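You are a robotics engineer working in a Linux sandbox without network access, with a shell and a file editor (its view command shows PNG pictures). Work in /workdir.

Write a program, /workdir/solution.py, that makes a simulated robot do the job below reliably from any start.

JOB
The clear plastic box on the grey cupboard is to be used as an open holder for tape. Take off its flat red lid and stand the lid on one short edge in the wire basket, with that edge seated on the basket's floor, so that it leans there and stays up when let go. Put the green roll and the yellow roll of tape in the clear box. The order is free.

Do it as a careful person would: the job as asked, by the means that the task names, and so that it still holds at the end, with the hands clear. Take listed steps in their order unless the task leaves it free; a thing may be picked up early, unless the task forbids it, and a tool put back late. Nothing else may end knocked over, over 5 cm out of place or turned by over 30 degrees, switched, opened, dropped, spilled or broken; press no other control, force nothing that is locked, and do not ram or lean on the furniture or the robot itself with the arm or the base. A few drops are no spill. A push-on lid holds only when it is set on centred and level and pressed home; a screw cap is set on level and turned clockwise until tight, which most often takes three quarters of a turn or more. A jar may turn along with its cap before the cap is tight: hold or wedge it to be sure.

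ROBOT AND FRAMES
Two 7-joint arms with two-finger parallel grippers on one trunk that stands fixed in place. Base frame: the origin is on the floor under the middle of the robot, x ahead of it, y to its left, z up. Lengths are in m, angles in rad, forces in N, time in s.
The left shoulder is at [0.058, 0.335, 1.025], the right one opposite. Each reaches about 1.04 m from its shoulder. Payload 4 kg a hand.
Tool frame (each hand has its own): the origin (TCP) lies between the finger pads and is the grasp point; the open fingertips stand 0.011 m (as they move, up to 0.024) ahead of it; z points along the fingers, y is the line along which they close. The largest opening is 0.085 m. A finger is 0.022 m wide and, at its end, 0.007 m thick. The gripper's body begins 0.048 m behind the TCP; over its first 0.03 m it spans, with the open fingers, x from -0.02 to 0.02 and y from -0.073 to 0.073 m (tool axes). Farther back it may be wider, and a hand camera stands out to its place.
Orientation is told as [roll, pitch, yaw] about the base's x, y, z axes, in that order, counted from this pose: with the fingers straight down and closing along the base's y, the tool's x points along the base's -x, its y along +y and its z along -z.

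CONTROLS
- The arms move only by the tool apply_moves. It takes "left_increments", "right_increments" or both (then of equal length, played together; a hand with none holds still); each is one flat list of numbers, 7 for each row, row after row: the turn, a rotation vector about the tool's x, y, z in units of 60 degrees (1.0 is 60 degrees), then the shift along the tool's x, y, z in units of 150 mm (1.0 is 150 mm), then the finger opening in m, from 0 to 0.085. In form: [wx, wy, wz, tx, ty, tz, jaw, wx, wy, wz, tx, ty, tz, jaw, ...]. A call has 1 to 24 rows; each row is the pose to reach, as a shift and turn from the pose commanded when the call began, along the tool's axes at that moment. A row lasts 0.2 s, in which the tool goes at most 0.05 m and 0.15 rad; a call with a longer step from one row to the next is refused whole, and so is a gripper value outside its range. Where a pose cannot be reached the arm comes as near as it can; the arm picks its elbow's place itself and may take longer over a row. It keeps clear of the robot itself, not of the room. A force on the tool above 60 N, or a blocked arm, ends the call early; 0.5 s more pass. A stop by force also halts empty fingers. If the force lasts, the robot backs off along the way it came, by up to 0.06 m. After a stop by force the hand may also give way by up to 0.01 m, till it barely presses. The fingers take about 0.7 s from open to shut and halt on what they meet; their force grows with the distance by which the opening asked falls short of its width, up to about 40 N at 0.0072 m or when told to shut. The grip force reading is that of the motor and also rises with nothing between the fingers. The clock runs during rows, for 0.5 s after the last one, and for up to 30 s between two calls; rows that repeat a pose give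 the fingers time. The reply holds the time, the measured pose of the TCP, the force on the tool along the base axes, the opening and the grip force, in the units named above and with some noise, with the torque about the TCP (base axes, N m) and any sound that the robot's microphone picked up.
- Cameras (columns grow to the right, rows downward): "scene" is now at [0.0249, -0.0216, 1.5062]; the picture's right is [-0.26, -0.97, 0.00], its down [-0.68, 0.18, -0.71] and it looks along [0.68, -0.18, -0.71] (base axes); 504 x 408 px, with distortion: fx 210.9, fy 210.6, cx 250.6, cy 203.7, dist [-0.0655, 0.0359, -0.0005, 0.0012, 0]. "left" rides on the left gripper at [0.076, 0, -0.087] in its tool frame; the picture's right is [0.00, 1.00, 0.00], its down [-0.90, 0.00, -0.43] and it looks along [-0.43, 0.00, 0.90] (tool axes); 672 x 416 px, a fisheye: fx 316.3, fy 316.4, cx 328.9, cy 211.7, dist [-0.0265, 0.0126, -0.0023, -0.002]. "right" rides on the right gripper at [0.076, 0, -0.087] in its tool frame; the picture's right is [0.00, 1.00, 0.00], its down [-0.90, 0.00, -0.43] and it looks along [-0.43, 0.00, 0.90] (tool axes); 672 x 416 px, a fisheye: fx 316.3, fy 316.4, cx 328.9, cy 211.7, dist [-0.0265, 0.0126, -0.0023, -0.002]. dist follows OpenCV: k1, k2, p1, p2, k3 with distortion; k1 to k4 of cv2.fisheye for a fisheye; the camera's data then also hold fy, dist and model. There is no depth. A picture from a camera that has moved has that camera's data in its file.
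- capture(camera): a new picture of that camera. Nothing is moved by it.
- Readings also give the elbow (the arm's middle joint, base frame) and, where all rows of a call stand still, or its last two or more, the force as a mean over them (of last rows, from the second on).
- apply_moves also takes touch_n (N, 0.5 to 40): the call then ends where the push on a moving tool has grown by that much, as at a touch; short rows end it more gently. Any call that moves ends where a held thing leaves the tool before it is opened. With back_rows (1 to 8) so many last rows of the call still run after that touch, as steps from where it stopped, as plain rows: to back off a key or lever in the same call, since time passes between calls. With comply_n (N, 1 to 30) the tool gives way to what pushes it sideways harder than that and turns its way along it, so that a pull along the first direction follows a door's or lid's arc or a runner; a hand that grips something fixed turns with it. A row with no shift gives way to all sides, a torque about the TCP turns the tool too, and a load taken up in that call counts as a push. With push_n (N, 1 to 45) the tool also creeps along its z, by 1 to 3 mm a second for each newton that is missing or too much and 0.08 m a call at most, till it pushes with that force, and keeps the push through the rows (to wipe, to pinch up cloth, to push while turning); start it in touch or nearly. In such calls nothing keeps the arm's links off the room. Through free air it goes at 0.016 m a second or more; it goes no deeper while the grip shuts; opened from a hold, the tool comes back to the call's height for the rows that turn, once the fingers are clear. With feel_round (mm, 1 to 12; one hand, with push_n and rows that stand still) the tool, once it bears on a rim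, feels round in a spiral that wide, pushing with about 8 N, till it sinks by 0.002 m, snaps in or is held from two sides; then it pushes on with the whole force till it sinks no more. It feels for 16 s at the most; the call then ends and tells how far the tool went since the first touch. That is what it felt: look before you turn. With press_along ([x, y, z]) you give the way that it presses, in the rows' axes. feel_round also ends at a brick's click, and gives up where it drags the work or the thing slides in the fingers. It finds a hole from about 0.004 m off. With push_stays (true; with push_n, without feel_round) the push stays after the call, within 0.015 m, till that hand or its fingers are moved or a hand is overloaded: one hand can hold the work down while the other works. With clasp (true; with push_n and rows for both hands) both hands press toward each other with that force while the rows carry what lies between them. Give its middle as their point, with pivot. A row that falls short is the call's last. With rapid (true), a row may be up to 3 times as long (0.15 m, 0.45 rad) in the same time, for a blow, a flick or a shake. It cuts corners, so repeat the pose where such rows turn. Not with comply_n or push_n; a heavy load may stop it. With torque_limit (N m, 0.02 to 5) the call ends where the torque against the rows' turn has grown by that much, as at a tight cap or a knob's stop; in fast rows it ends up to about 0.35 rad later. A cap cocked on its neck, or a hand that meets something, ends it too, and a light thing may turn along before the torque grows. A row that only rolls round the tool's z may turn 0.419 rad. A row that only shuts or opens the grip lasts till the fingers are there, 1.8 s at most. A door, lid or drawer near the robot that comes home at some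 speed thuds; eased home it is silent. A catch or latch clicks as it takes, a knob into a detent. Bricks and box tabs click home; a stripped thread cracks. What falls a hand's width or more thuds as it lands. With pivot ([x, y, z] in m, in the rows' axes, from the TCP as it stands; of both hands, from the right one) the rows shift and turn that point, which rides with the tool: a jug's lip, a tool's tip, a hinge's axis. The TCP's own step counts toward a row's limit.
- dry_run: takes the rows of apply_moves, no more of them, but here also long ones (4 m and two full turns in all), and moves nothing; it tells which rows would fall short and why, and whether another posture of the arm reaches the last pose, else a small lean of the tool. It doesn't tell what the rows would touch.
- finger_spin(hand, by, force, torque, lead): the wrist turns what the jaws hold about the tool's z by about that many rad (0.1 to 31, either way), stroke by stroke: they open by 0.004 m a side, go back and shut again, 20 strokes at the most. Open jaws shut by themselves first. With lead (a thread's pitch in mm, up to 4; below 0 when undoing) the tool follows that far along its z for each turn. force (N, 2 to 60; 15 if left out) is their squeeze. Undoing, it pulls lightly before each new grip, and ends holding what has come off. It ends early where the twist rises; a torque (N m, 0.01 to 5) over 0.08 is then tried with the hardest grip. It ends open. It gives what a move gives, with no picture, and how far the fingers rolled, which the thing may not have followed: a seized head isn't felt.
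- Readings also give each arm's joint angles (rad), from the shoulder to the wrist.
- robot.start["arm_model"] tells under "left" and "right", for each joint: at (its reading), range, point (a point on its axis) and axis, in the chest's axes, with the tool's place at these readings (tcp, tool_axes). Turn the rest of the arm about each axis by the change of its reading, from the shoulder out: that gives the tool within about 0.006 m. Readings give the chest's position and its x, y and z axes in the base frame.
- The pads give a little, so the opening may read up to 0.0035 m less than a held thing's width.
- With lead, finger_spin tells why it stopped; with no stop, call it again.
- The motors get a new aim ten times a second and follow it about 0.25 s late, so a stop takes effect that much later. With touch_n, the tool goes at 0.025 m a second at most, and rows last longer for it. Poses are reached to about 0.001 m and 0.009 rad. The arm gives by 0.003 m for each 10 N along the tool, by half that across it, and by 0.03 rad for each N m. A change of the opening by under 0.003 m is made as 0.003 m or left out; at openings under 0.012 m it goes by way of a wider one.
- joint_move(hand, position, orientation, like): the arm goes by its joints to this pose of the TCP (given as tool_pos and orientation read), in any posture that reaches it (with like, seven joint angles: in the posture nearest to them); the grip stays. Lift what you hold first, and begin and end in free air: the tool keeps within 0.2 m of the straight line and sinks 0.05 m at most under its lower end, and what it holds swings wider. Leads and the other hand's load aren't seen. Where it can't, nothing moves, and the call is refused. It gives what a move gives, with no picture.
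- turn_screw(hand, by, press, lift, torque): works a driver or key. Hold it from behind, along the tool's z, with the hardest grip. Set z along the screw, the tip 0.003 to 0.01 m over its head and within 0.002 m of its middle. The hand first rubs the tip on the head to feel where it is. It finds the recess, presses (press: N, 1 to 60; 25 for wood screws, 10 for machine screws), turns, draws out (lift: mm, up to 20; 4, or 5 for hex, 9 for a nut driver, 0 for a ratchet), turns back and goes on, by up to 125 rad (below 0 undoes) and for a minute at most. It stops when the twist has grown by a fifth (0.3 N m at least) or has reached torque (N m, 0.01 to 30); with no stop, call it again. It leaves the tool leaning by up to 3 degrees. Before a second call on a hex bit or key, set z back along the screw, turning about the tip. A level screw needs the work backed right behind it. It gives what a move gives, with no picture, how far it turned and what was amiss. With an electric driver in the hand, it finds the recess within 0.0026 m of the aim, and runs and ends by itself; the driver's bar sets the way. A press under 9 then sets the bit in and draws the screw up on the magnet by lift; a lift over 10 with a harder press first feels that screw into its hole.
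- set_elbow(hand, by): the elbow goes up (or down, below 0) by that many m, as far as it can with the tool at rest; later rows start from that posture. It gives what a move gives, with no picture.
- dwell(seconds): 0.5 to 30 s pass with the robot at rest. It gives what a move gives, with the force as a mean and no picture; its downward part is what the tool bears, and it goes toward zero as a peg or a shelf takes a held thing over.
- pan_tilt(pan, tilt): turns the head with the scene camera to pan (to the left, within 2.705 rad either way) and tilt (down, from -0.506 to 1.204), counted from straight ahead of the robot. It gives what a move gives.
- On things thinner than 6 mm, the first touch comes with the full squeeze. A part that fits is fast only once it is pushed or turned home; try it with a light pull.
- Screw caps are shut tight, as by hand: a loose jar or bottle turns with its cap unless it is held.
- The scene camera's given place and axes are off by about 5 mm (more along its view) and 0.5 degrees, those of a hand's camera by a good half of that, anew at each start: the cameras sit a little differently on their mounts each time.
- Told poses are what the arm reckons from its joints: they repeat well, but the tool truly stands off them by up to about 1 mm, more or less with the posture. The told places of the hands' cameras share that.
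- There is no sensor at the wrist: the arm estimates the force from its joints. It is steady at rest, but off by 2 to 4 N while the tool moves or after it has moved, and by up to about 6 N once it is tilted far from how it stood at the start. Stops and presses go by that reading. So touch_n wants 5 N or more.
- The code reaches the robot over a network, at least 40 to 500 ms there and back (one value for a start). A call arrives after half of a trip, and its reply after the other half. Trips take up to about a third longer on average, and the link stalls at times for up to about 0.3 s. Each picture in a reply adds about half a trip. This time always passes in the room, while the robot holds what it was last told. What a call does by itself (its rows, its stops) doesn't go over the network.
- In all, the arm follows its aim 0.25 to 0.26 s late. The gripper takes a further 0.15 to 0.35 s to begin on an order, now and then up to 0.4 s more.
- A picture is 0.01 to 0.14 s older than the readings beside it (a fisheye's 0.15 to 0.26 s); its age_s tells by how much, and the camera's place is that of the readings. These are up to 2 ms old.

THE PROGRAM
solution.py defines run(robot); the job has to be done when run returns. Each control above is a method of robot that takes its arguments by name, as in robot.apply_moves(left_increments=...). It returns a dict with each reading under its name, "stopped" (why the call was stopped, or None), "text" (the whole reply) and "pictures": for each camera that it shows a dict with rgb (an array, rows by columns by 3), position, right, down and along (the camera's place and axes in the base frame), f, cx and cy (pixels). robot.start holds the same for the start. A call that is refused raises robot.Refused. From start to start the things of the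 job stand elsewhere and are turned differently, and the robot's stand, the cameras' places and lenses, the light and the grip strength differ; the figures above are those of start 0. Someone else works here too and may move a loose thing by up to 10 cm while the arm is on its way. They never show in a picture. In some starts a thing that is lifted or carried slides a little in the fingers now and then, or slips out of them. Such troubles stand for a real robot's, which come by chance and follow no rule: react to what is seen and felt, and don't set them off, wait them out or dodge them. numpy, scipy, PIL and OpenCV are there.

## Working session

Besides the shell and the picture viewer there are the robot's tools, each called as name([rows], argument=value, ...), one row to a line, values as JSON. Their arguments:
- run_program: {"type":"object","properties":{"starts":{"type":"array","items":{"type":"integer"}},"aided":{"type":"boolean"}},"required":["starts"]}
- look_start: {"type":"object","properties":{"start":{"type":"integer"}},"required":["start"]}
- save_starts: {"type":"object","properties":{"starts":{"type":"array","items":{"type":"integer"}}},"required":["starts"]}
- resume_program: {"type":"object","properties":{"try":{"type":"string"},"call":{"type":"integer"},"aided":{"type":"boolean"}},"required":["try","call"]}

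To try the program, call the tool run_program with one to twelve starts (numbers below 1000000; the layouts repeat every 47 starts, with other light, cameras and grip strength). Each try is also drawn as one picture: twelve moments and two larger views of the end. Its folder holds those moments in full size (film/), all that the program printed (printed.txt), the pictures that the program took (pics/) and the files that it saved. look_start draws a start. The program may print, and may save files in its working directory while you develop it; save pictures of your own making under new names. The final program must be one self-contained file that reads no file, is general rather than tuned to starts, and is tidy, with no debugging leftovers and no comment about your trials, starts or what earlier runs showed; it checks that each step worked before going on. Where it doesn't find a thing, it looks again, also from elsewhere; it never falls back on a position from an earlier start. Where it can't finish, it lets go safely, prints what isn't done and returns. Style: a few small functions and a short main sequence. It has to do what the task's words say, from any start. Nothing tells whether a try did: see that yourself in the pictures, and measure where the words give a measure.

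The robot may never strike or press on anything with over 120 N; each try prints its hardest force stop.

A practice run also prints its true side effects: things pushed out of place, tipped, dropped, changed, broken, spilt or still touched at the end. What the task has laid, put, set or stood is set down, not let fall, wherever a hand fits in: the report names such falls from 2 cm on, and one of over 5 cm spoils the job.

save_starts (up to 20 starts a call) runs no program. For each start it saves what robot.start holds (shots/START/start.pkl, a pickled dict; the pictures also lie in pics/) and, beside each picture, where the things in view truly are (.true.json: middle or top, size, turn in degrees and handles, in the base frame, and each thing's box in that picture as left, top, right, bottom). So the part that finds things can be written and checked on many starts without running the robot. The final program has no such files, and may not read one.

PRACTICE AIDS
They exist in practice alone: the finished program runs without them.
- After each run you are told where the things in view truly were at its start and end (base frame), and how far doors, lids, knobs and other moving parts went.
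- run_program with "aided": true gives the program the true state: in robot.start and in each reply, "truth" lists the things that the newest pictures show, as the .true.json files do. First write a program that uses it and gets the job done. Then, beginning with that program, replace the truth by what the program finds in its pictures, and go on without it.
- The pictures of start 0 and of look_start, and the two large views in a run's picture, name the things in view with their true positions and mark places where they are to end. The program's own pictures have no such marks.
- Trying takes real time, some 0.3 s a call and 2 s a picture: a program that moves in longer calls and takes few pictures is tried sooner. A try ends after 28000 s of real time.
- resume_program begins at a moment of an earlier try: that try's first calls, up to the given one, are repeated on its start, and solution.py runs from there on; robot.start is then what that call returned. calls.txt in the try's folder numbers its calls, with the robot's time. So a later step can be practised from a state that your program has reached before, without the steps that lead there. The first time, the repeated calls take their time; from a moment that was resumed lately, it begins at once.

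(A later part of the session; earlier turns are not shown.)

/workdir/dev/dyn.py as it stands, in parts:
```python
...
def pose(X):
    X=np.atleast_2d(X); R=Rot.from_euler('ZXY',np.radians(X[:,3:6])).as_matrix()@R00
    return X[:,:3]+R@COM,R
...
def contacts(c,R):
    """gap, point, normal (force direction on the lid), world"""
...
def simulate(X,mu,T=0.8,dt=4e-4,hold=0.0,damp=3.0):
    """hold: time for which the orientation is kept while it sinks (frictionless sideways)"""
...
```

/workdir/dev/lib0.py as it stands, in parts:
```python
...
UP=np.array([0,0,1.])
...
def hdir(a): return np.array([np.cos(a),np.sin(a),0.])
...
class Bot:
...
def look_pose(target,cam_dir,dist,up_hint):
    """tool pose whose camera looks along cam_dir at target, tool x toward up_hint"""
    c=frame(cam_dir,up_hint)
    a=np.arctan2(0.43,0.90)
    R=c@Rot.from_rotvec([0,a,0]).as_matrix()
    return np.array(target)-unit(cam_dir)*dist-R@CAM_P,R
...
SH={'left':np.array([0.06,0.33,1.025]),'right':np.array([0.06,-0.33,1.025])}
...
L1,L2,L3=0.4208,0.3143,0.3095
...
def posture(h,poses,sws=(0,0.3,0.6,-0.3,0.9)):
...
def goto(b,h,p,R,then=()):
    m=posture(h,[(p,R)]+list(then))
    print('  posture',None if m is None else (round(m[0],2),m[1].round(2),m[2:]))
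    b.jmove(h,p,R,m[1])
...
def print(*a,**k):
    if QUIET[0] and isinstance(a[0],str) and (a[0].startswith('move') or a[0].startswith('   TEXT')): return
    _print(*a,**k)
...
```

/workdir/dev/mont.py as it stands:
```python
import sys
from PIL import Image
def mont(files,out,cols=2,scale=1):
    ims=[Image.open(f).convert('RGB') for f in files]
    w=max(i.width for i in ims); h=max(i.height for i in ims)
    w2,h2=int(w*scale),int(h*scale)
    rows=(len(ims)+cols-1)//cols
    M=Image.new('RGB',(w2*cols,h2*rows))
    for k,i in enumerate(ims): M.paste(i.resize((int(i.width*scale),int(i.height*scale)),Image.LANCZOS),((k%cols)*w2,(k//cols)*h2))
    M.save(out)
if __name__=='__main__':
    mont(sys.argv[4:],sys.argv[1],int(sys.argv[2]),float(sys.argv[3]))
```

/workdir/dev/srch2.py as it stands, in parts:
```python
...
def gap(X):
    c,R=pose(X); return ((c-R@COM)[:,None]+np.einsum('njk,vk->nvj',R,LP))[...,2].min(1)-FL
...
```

```bash
cd /workdir; cat > dev/grid2.py <<'E'
import sys,pickle,time; sys.path.insert(0,'dev')
from dyn import *
from srch2 import gap
np.set_printoptions(suppress=True,linewidth=250)
def sink(X,rng):
    X=X.copy(); N=len(X)
    for it in range(900):
        s=3 if it<300 else 1.0 if it<600 else 0.25
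        Y=X+np.column_stack([rng.normal(0,1.0,(N,2)),rng.normal(-0.25,0.4,N),rng.normal(0,0.8,N),np.zeros((N,2))])*s
        ok=(contacts(*pose(Y))[0].min(1)>0)&(Y[:,2]<X[:,2]+0.1*s); X[ok]=Y[ok]
    return X
if __name__=='__main__':
    rng=np.random.default_rng(0)
    leans=np.arange(0,37,3.); tilts=np.arange(-33,7,3.)
    G=np.array([[l,t] for l in leans for t in tilts]); K=3
    X=[]
    for l,t in G:
        c=np.column_stack([rng.uniform(25,52,300),rng.uniform(-28,0,300),rng.uniform(25,50,300),rng.uniform(-128,-112,300),np.full(300,l),np.full(300,t)])
        c=c[contacts(*pose(c))[0].min(1)>0]; c=c[np.argsort(c[:,2])][:K]
        while len(c)<K: c=np.vstack([c,[40,-10,90,-120,l,t]])
        X.append(c)
    X=sink(np.vstack(X),rng).reshape(len(G),K,6); X=X[np.arange(len(G)),X[:,:,2].argmin(1)]
    print('held gap; rows lean, cols tilt',tilts); 
    for l,r in zip(leans,gap(X).reshape(len(leans),-1)): print(l,r.round(1))
    out={'X':X}
    for mu in(0.3,0.45,0.6):
        o=simulate(X,mu,T=1.5); out[mu]=o; print('mu',mu)
        for l,ok,g,ti,x in zip(leans,o['ok'].reshape(len(leans),-1),o['gap'].reshape(len(leans),-1),o['tilt'].reshape(len(leans),-1),o['X'].reshape(len(leans),-1,6)):
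            print(f'{l:3.0f}',' '.join(f'{a:4.1f}({y[4]:3.0f},{y[5]:3.0f})' if k else '      -      ' for k,a,y in zip(ok,g,x)))
    pickle.dump(out,open('/tmp/grid2.pkl','wb'))
E
time python3 dev/grid2.py
```

```text
held gap; rows lean, cols tilt [-33. -30. -27. -24. -21. -18. -15. -12.  -9.  -6.  -3.   0.   3.   6.]
0.0 [6.9 7.1 8.2 8.2 8.  7.4 6.9 6.9 7.  7.6 8.4 9.7 8.8 9.6]
3.0 [5.9 6.  6.8 7.1 7.7 7.1 6.2 6.1 6.2 6.7 8.1 8.6 7.6 7.8]
6.0 [5.3 5.  5.7 6.5 6.5 6.4 5.5 5.8 5.4 6.1 6.8 7.7 6.5 6.8]
9.0 [3.6 3.9 4.6 5.3 5.6 6.5 5.2 4.8 4.8 5.7 6.6 6.9 5.7 4.8]
12.0 [2.8 3.  3.6 4.4 4.8 5.6 5.  4.2 4.2 4.9 5.2 6.3 4.9 4.4]
15.0 [1.8 2.3 2.9 3.7 4.4 5.1 4.9 3.7 3.9 4.1 4.6 5.4 4.1 3. ]
18.0 [1.3 1.7 2.6 3.6 4.2 4.7 4.7 3.8 3.3 3.5 4.  5.  3.4 2.4]
21.0 [1.  2.1 2.7 3.6 4.1 4.4 4.6 3.9 2.9 3.5 3.4 4.3 3.1 1.6]
24.0 [1.7 2.4 3.1 3.8 4.  4.2 4.5 3.8 2.8 2.9 3.  4.2 2.3 1.1]
27.0 [2.1 2.8 3.4 4.1 4.1 4.1 4.3 4.  3.  2.9 2.7 3.2 1.8 0.6]
30.0 [2.8 3.4 3.9 4.3 4.3 4.2 4.3 4.  3.7 2.3 2.3 2.9 1.4 0.8]
33.0 [3.4 4.2 4.8 4.6 4.5 4.2 4.2 4.2 3.7 3.  2.1 2.5 1.5 1. ]
36.0 [4.3 4.9 5.4 5.1 4.7 4.4 4.3 4.2 3.6 3.2 2.1 2.9 2.1 1.6]
mu 0.3
  0       -             -             -             -             -             -             -             -        6.9( -0, -9)       -             -             -             -        8.8(  1,  1)
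  3       -             -             -        7.2(  2,-24)       -        6.4(  1,-15)       -        6.5(  1,-12)  6.3(  2, -9)  6.6(  3, -6)       -        8.4(  3,  0)       -             -      
  6       -             -             -             -        5.9(  8,-21)  5.5(  6,-15)  5.4(  6,-15)       -        5.3(  6, -9)       -             -             -             -             -      
  9       -             -             -             -             -             -        4.6(  9,-14)       -             -             -             -             -             -             -      
 12       -             -             -             -             -             -             -             -             -             -             -             -             -             -      
 15       -             -             -             -             -             -             -        3.4( 16,-12)       -             -             -             -             -             -      
 18       -             -             -             -             -             -             -             -             -             -             -             -             -             -      
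 21       -             -             -             -             -             -             -             -             -             -             -             -             -             -      
 24       -             -             -             -             -             -             -             -             -             -             -             -             -             -      
 27       -             -             -             -             -             -             -             -             -             -             -             -             -             -      
 30       -             -        3.8( 32,-29)       -             -             -             -             -             -             -             -             -             -             -      
 33       -             -        4.5( 34,-27)       -             -             -             -             -             -             -             -             -             -             -      
 36       -             -             -             -             -             -             -             -             -             -        2.1( 38, -3)       -             -             -      
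mu 0.45
  0       -             -             -             -             -             -             -             -        6.9( -0, -9)  7.5( -1, -6)       -             -        8.7( -1,  3)  7.9(  3,  2)
  3       -             -             -        7.2(  2,-24)       -        6.5(  1,-15)  6.6(  1,-15)  6.4(  1,-12)  6.3(  2, -9)  6.4(  4, -6)       -        8.4(  3,  0)       -        6.5(  6,  3)
  6       -             -             -        4.7( 22,-24)  6.2(  7,-21)  6.3(  6,-18)  5.3(  7,-15)       -        5.3(  6, -9)       -             -        6.8(  8,  0)  6.0(  7,  3)       -      
  9       -             -             -             -             -             -        4.6(  9,-14)  4.2( 12,-11)  3.7( 46, -4)       -             -             -             -             -      
 12       -             -             -        2.4( 26,-30)  5.0( 33,-23)       -        3.6( 15,-12)  3.3( 17,-11)  3.4( 44, -4)       -             -             -             -             -      
 15       -             -             -        2.5( 25,-29)  4.8( 32,-23)       -        4.0( 16,-13)  3.5( 16,-12)  3.9( 46, -4)       -             -             -             -             -      
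 18       -             -             -        2.7( 25,-28)       -             -        4.1( 20,-14)  2.9( 20,-10)  2.8( 40, -4)  3.4( 44, -4)       -             -             -             -      
 21       -             -        2.4( 24,-29)  3.2( 24,-26)       -             -        3.8( 25,-13)  2.9( 25,-10)  2.4( 27, -7)       -        3.9( 46, -4)       -             -        1.4( 36,  6)
 24       -             -        2.7( 26,-29)  3.4( 27,-26)       -             -             -        3.5( 26,-11)  2.4( 26, -8)       -        3.8( 46, -4)       -        3.5( 41,  2)  0.8( 33,  6)
 27       -             -        3.2( 29,-28)  4.2( 29,-24)       -             -             -             -        3.0( 40, -5)       -        3.8( 46, -4)  2.8( 37,  0)  1.5( 34,  3)  0.6( 32,  6)
 30       -             -        3.7( 31,-28)  4.5( 32,-25)       -             -             -             -             -        2.3( 38, -3)  2.4( 39, -2)  2.5( 36,  0)  1.4( 33,  3)  0.8( 33,  6)
 33       -             -        4.5( 34,-27)  5.2( 37,-25)       -             -             -             -        3.2( 42, -5)       -        2.1( 38, -3)  2.4( 35,  0)  1.6( 34,  3)  1.0( 34,  6)
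 36       -             -             -             -             -             -             -             -        4.3( 47, -8)  2.4( 39, -3)  2.0( 37, -3)  2.8( 37, -0)  2.4( 37,  3)  2.0( 38,  5)
mu 0.6
  0       -             -             -             -        7.7( -2,-21)  6.8( -1,-17)  6.7( -1,-15)       -        6.9( -0, -9)  7.5( -1, -6)       -             -        8.9( -3,  2)  8.7( -0,  2)
  3  6.7(  1,-40)  3.7(  8,-39)  0.5( 29,-39)  7.2(  2,-24)       -        6.5(  2,-15)  6.5(  1,-15)  6.4(  2,-12)  6.1(  3, -9)  6.3(  4, -6)       -        8.4(  3,  0)  2.5( 41,  6)  2.7( 41,  6)
  6       -        0.4( 27,-37)  0.8( 28,-37)  4.6( 15,-23)  6.2(  7,-21)  6.3(  6,-18)  5.2(  7,-15)  2.7( 26, -8)  5.2(  7, -9)  5.3( 10, -5)  3.5( 41,  1)  6.9(  8,  0)  6.0(  7,  3)       -      
  9  0.5( 28,-38)  0.6( 23,-34)  1.0( 22,-33)  2.6( 19,-27)  4.6( 30,-23)       -        4.6(  9,-14)  4.1( 12,-11)  3.3( 43, -3)       -             -        2.7( 39,  3)  1.7( 37,  6)  1.5( 37,  8)
 12       -        0.8( 26,-36)  2.1( 19,-29)  2.8( 18,-26)  4.4( 29,-23)       -        3.3( 17,-11)  3.2( 18,-11)  3.8( 45, -5)  3.6( 42, -1)  2.5( 37,  1)  2.1( 37,  3)       -             -      
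 15  0.5( 23,-35)  1.1( 22,-33)  2.1( 19,-28)  3.2( 17,-25)  4.4( 29,-23)       -        2.9( 20,-10)  3.5( 16,-12)  2.8( 38, -4)  3.1( 41, -2)  2.5( 36,  1)  1.7( 35,  3)  1.0( 34,  6)  0.9( 34,  8)
 18  0.5( 23,-35)  1.3( 20,-31)  2.4( 19,-27)  3.1( 21,-25)  4.6( 32,-23)       -        4.1( 19,-14)  2.7( 23, -9)  2.3( 31, -6)  2.3( 37, -2)  2.8( 37,  0)  2.2( 37,  3)  0.9( 33,  5)  0.6( 32,  8)
 21  0.7( 26,-36)  1.9( 23,-31)  2.5( 22,-28)  3.3( 22,-25)  4.7( 33,-23)       -        4.3( 22,-14)  2.3( 31, -6)  2.5( 24, -8)  3.2( 43, -3)  2.5( 35,  0)  4.1( 42,  0)  2.2( 38,  4)  0.4( 31,  7)
 24  1.6( 26,-34)  2.2( 26,-31)  2.7( 25,-28)  3.5( 26,-25)  4.9( 36,-23)       -             -        3.4( 26,-11)  2.4( 26, -8)       -        2.6( 36, -1)  3.5( 40,  1)  1.3( 34,  4)  0.4( 31,  7)
 27  2.1( 29,-34)  2.7( 29,-31)  3.2( 28,-28)  4.1( 29,-24)  5.4( 39,-24)       -             -        3.6( 30,-11)  2.6( 29, -8)       -        2.9( 39, -2)  1.8( 34,  1)  1.2( 33,  4)  0.6( 32,  6)
 30  3.0( 34,-35)  3.4( 32,-31)  3.7( 31,-28)  4.4( 32,-24)       -             -             -             -        3.5( 40, -6)  2.0( 33, -5)  2.0( 36, -2)  2.0( 34,  1)  1.3( 33,  3)  0.7( 33,  6)
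 33  4.0( 37,-35)       -        4.6( 34,-27)  4.8( 35,-25)       -             -             -        4.0( 45, -8)  4.0( 45, -6)  3.4( 40, -5)  2.0( 37, -2)  2.2( 34,  0)  1.6( 34,  3)  1.0( 34,  6)
 36       -             -        5.9( 39,-29)  5.7( 40,-25)  6.4( 46,-24)  7.2( 53,-23)       -        6.3( 56,-15)  3.6( 41, -8)  2.3( 38, -3)  2.0( 37, -3)  2.8( 37, -0)  2.3( 37,  3)  1.7( 37,  6)
real	1m25.881s
user	1m19.295s
sys	0m6.658s
```

```bash
cd /workdir; python3 dev/mont.py m.png 2 1.3 runs/026_start13/pics/084_left.png runs/026_start13/pics/107_left.png runs/026_start13/pics/129_left.png runs/026_start13/pics/151_left.png; ls runs/012_start13/pics runs/019_start13/pics runs/024_start13/pics runs/003_start0/pics
```

```text
runs/003_start0/pics:
000_left.json
000_left.png
000_right.json
000_right.png
000_scene.json
000_scene.png
005_right.json
005_right.png
007_right.json
007_right.png
009_right.json
009_right.png
010_scene.json
010_scene.png
014_right.json
014_right.png

runs/012_start13/pics:
014_left.json
014_left.png
015_left.json
015_left.png
019_left.json
019_left.png
030_left.json
030_left.png
031_right.json
031_right.png
033_left.json
033_left.png
034_scene.json
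034_scene.png
035_right.json
035_right.png

runs/019_start13/pics:
038_right.json
038_right.png
039_left.json
039_left.png
046_left.json
046_left.png
050_right.json
050_right.png
054_right.json
054_right.png
057_left.json
057_left.png
058_right.json
058_right.png
061_left.json
061_left.png
063_left.json
063_left.png

runs/024_start13/pics:
060_right.json
060_right.png
061_left.json
061_left.png
066_left.json
066_left.png
```

View /workdir/m.png

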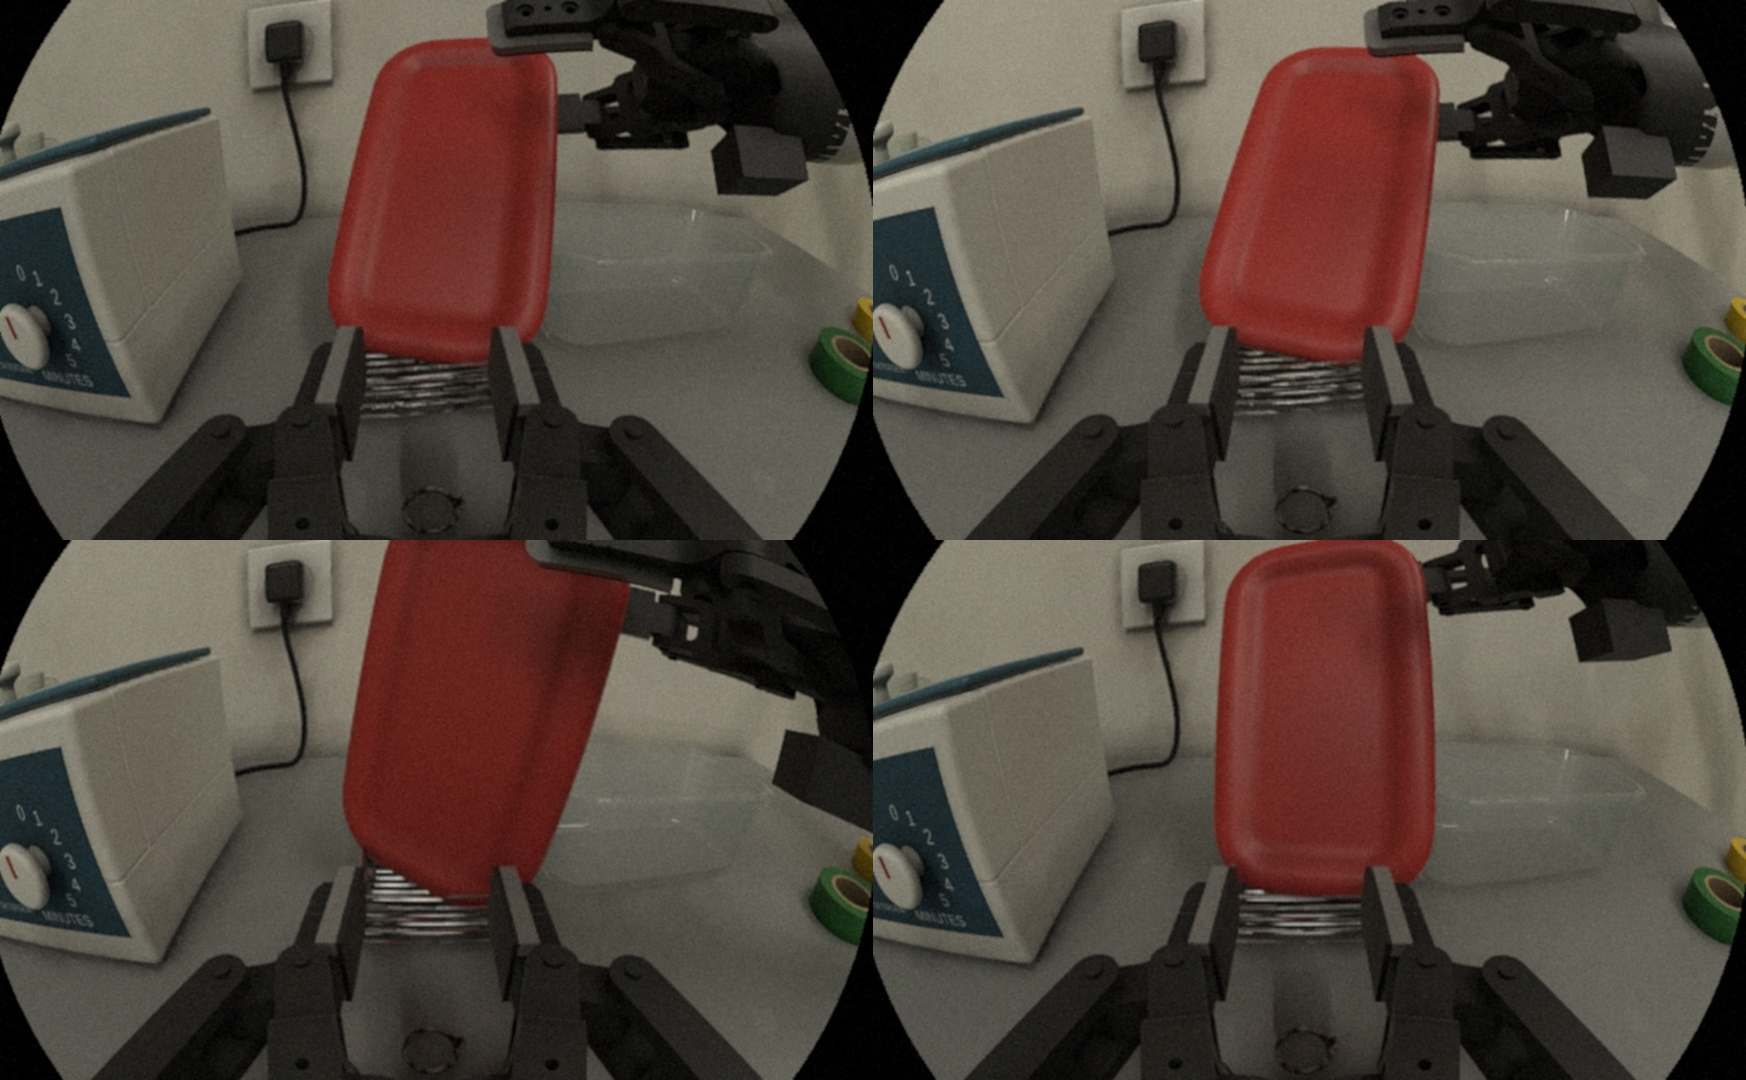

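```bash
cd /workdir; python3 dev/mont.py m.png 2 1.3 runs/019_start13/pics/046_left.png runs/019_start13/pics/039_left.png runs/019_start13/pics/038_right.png runs/012_start13/pics/014_left.png runs/012_start13/pics/035_right.png runs/024_start13/pics/060_right.png
```

```text
(no output)
```

View /workdir/m.png

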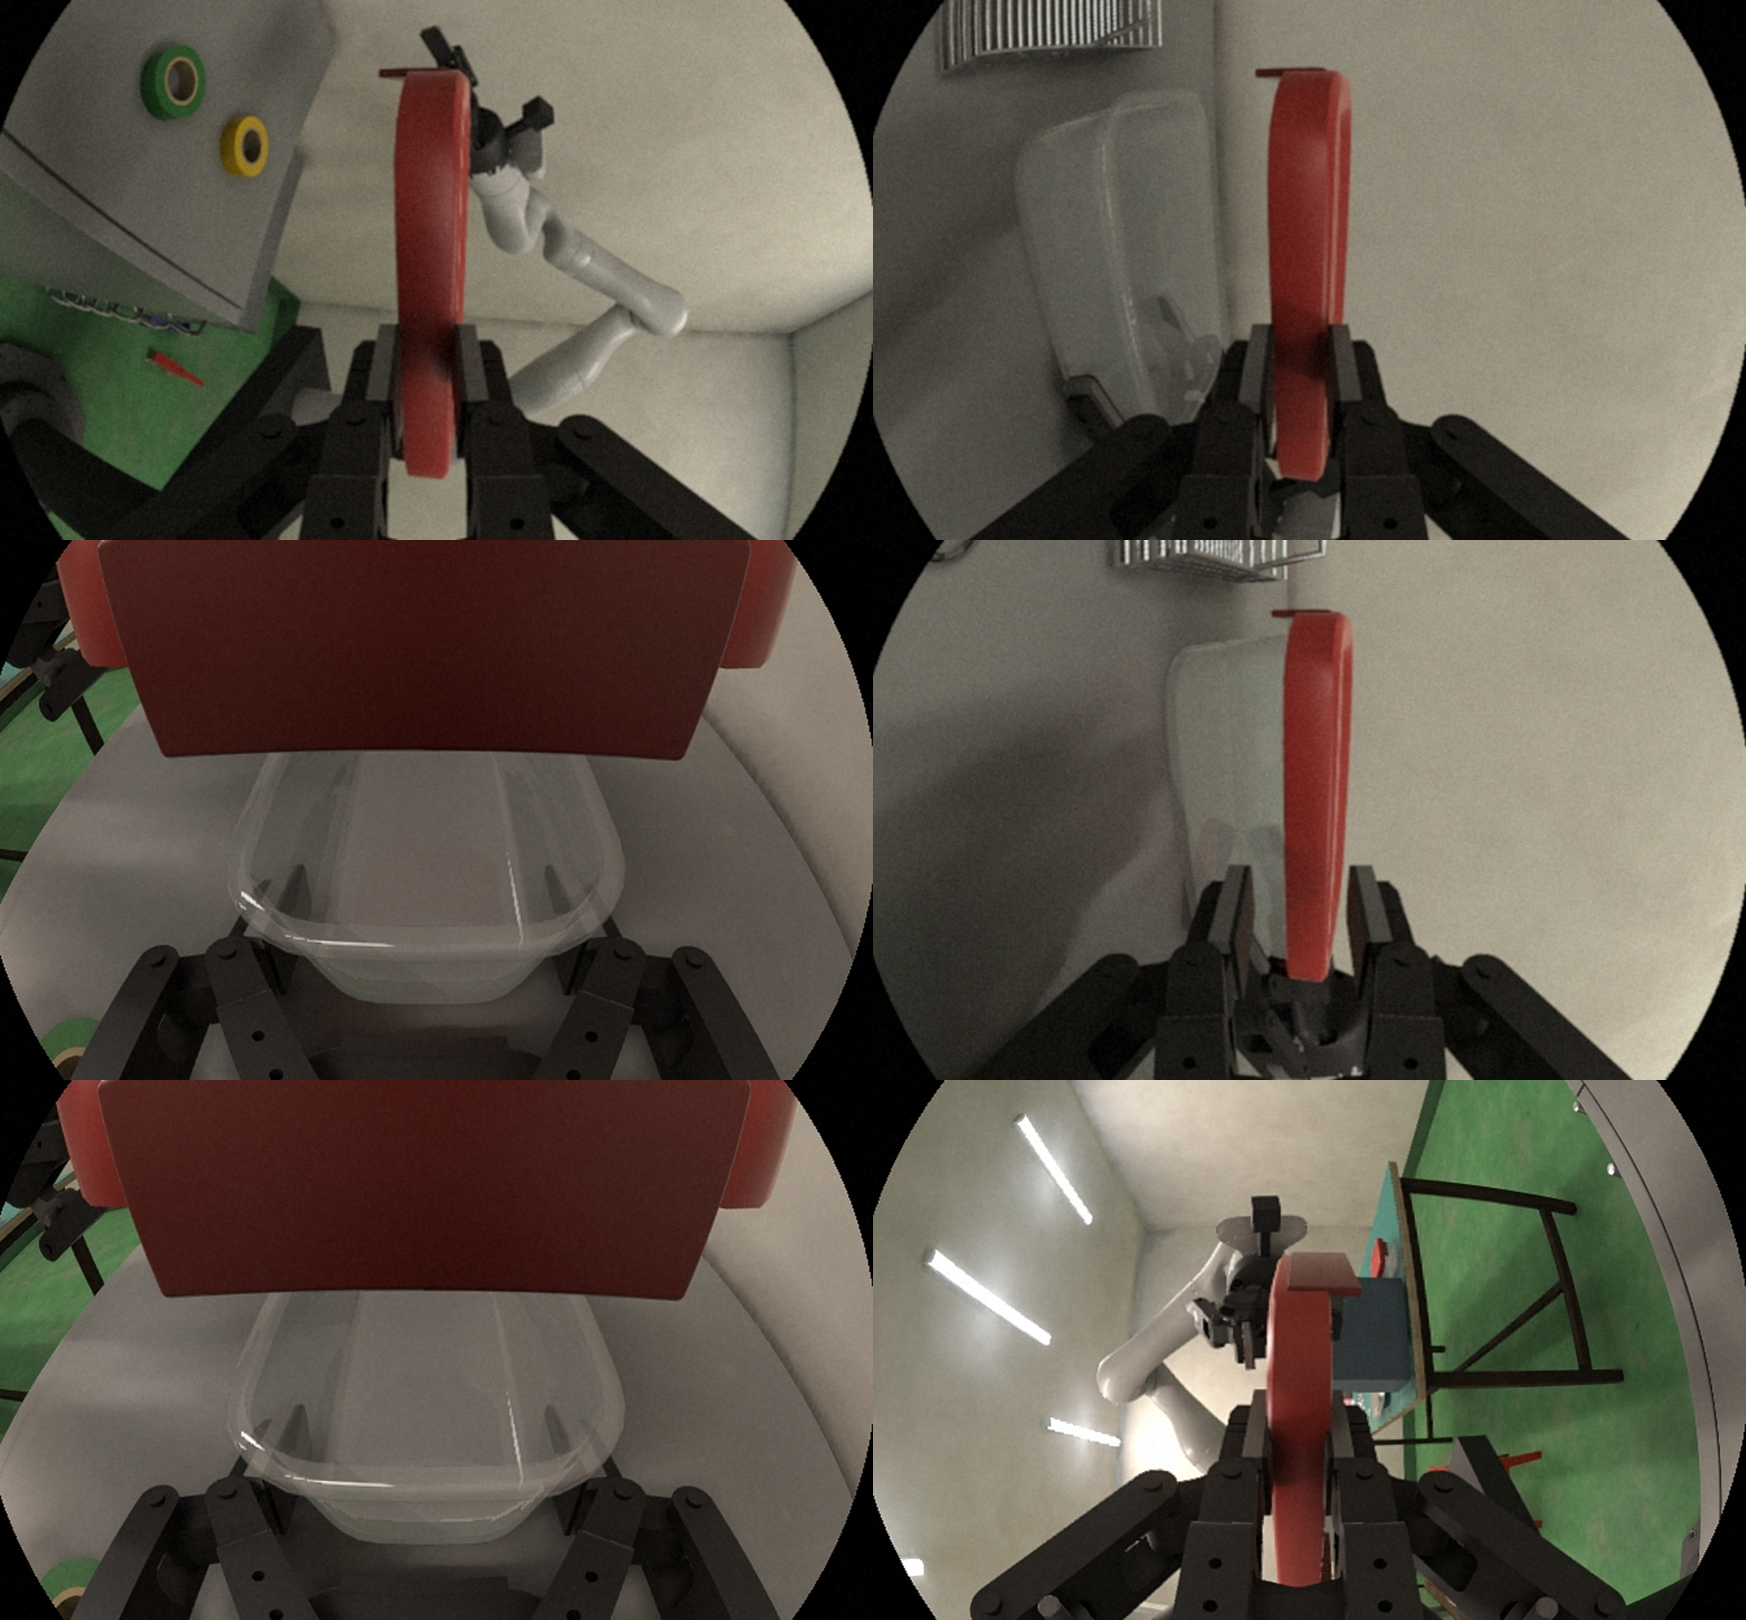

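```bash
cd /workdir; cat > dev/e30.py <<'E'
def look(b,h,target,dist,pitch,yaw=None):
    v=np.array(target)-SH[h]; a=np.arctan2(v[1],v[0]) if yaw is None else yaw
    d=hdir(a)*np.cos(np.radians(pitch))-UP*np.sin(np.radians(pitch))
    for k in range(8):
        p,R=look_pose(target,d,dist,hdir(a)+UP)
        if posture(h,[(p,R)]) is not None and np.linalg.norm(p-L3*R[:,2]-SH[h])<0.72: break
        pitch-=5; d=hdir(a)*np.cos(np.radians(pitch))-UP*np.sin(np.radians(pitch))
    try: goto(b,h,p,R)
    except Exception as e: print('REFUSED',e)
def run(robot):
    b=Bot(robot); T={t['name']:t for t in b.r['truth']}; log=[]
    def snap(c):
        r=robot.capture(camera=c); log.append((c,r['pictures'][c],r['truth'])); return {t['name']:t for t in r['truth']}
    c=np.array(T['lid']['centre']); c[2]=0.8; a=np.radians(T['lid']['yaw']); u=hdir(a); n=hdir(a-np.pi/2)
    look(b,'right',c-0.22*u-0.04*n,0.38,65)
    look(b,'left',c+0.08*u,0.38,65)
    T.update(snap('left')); snap('right'); snap('scene')
    k=np.array(T['wire basket']['centre'])
    look(b,'left',k,0.22,60); snap('left')
    pickle.dump(log,open('log.pkl','wb'))
E
cat dev/lib0.py dev/e30.py > solution.py
```

```text
(no output)
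```

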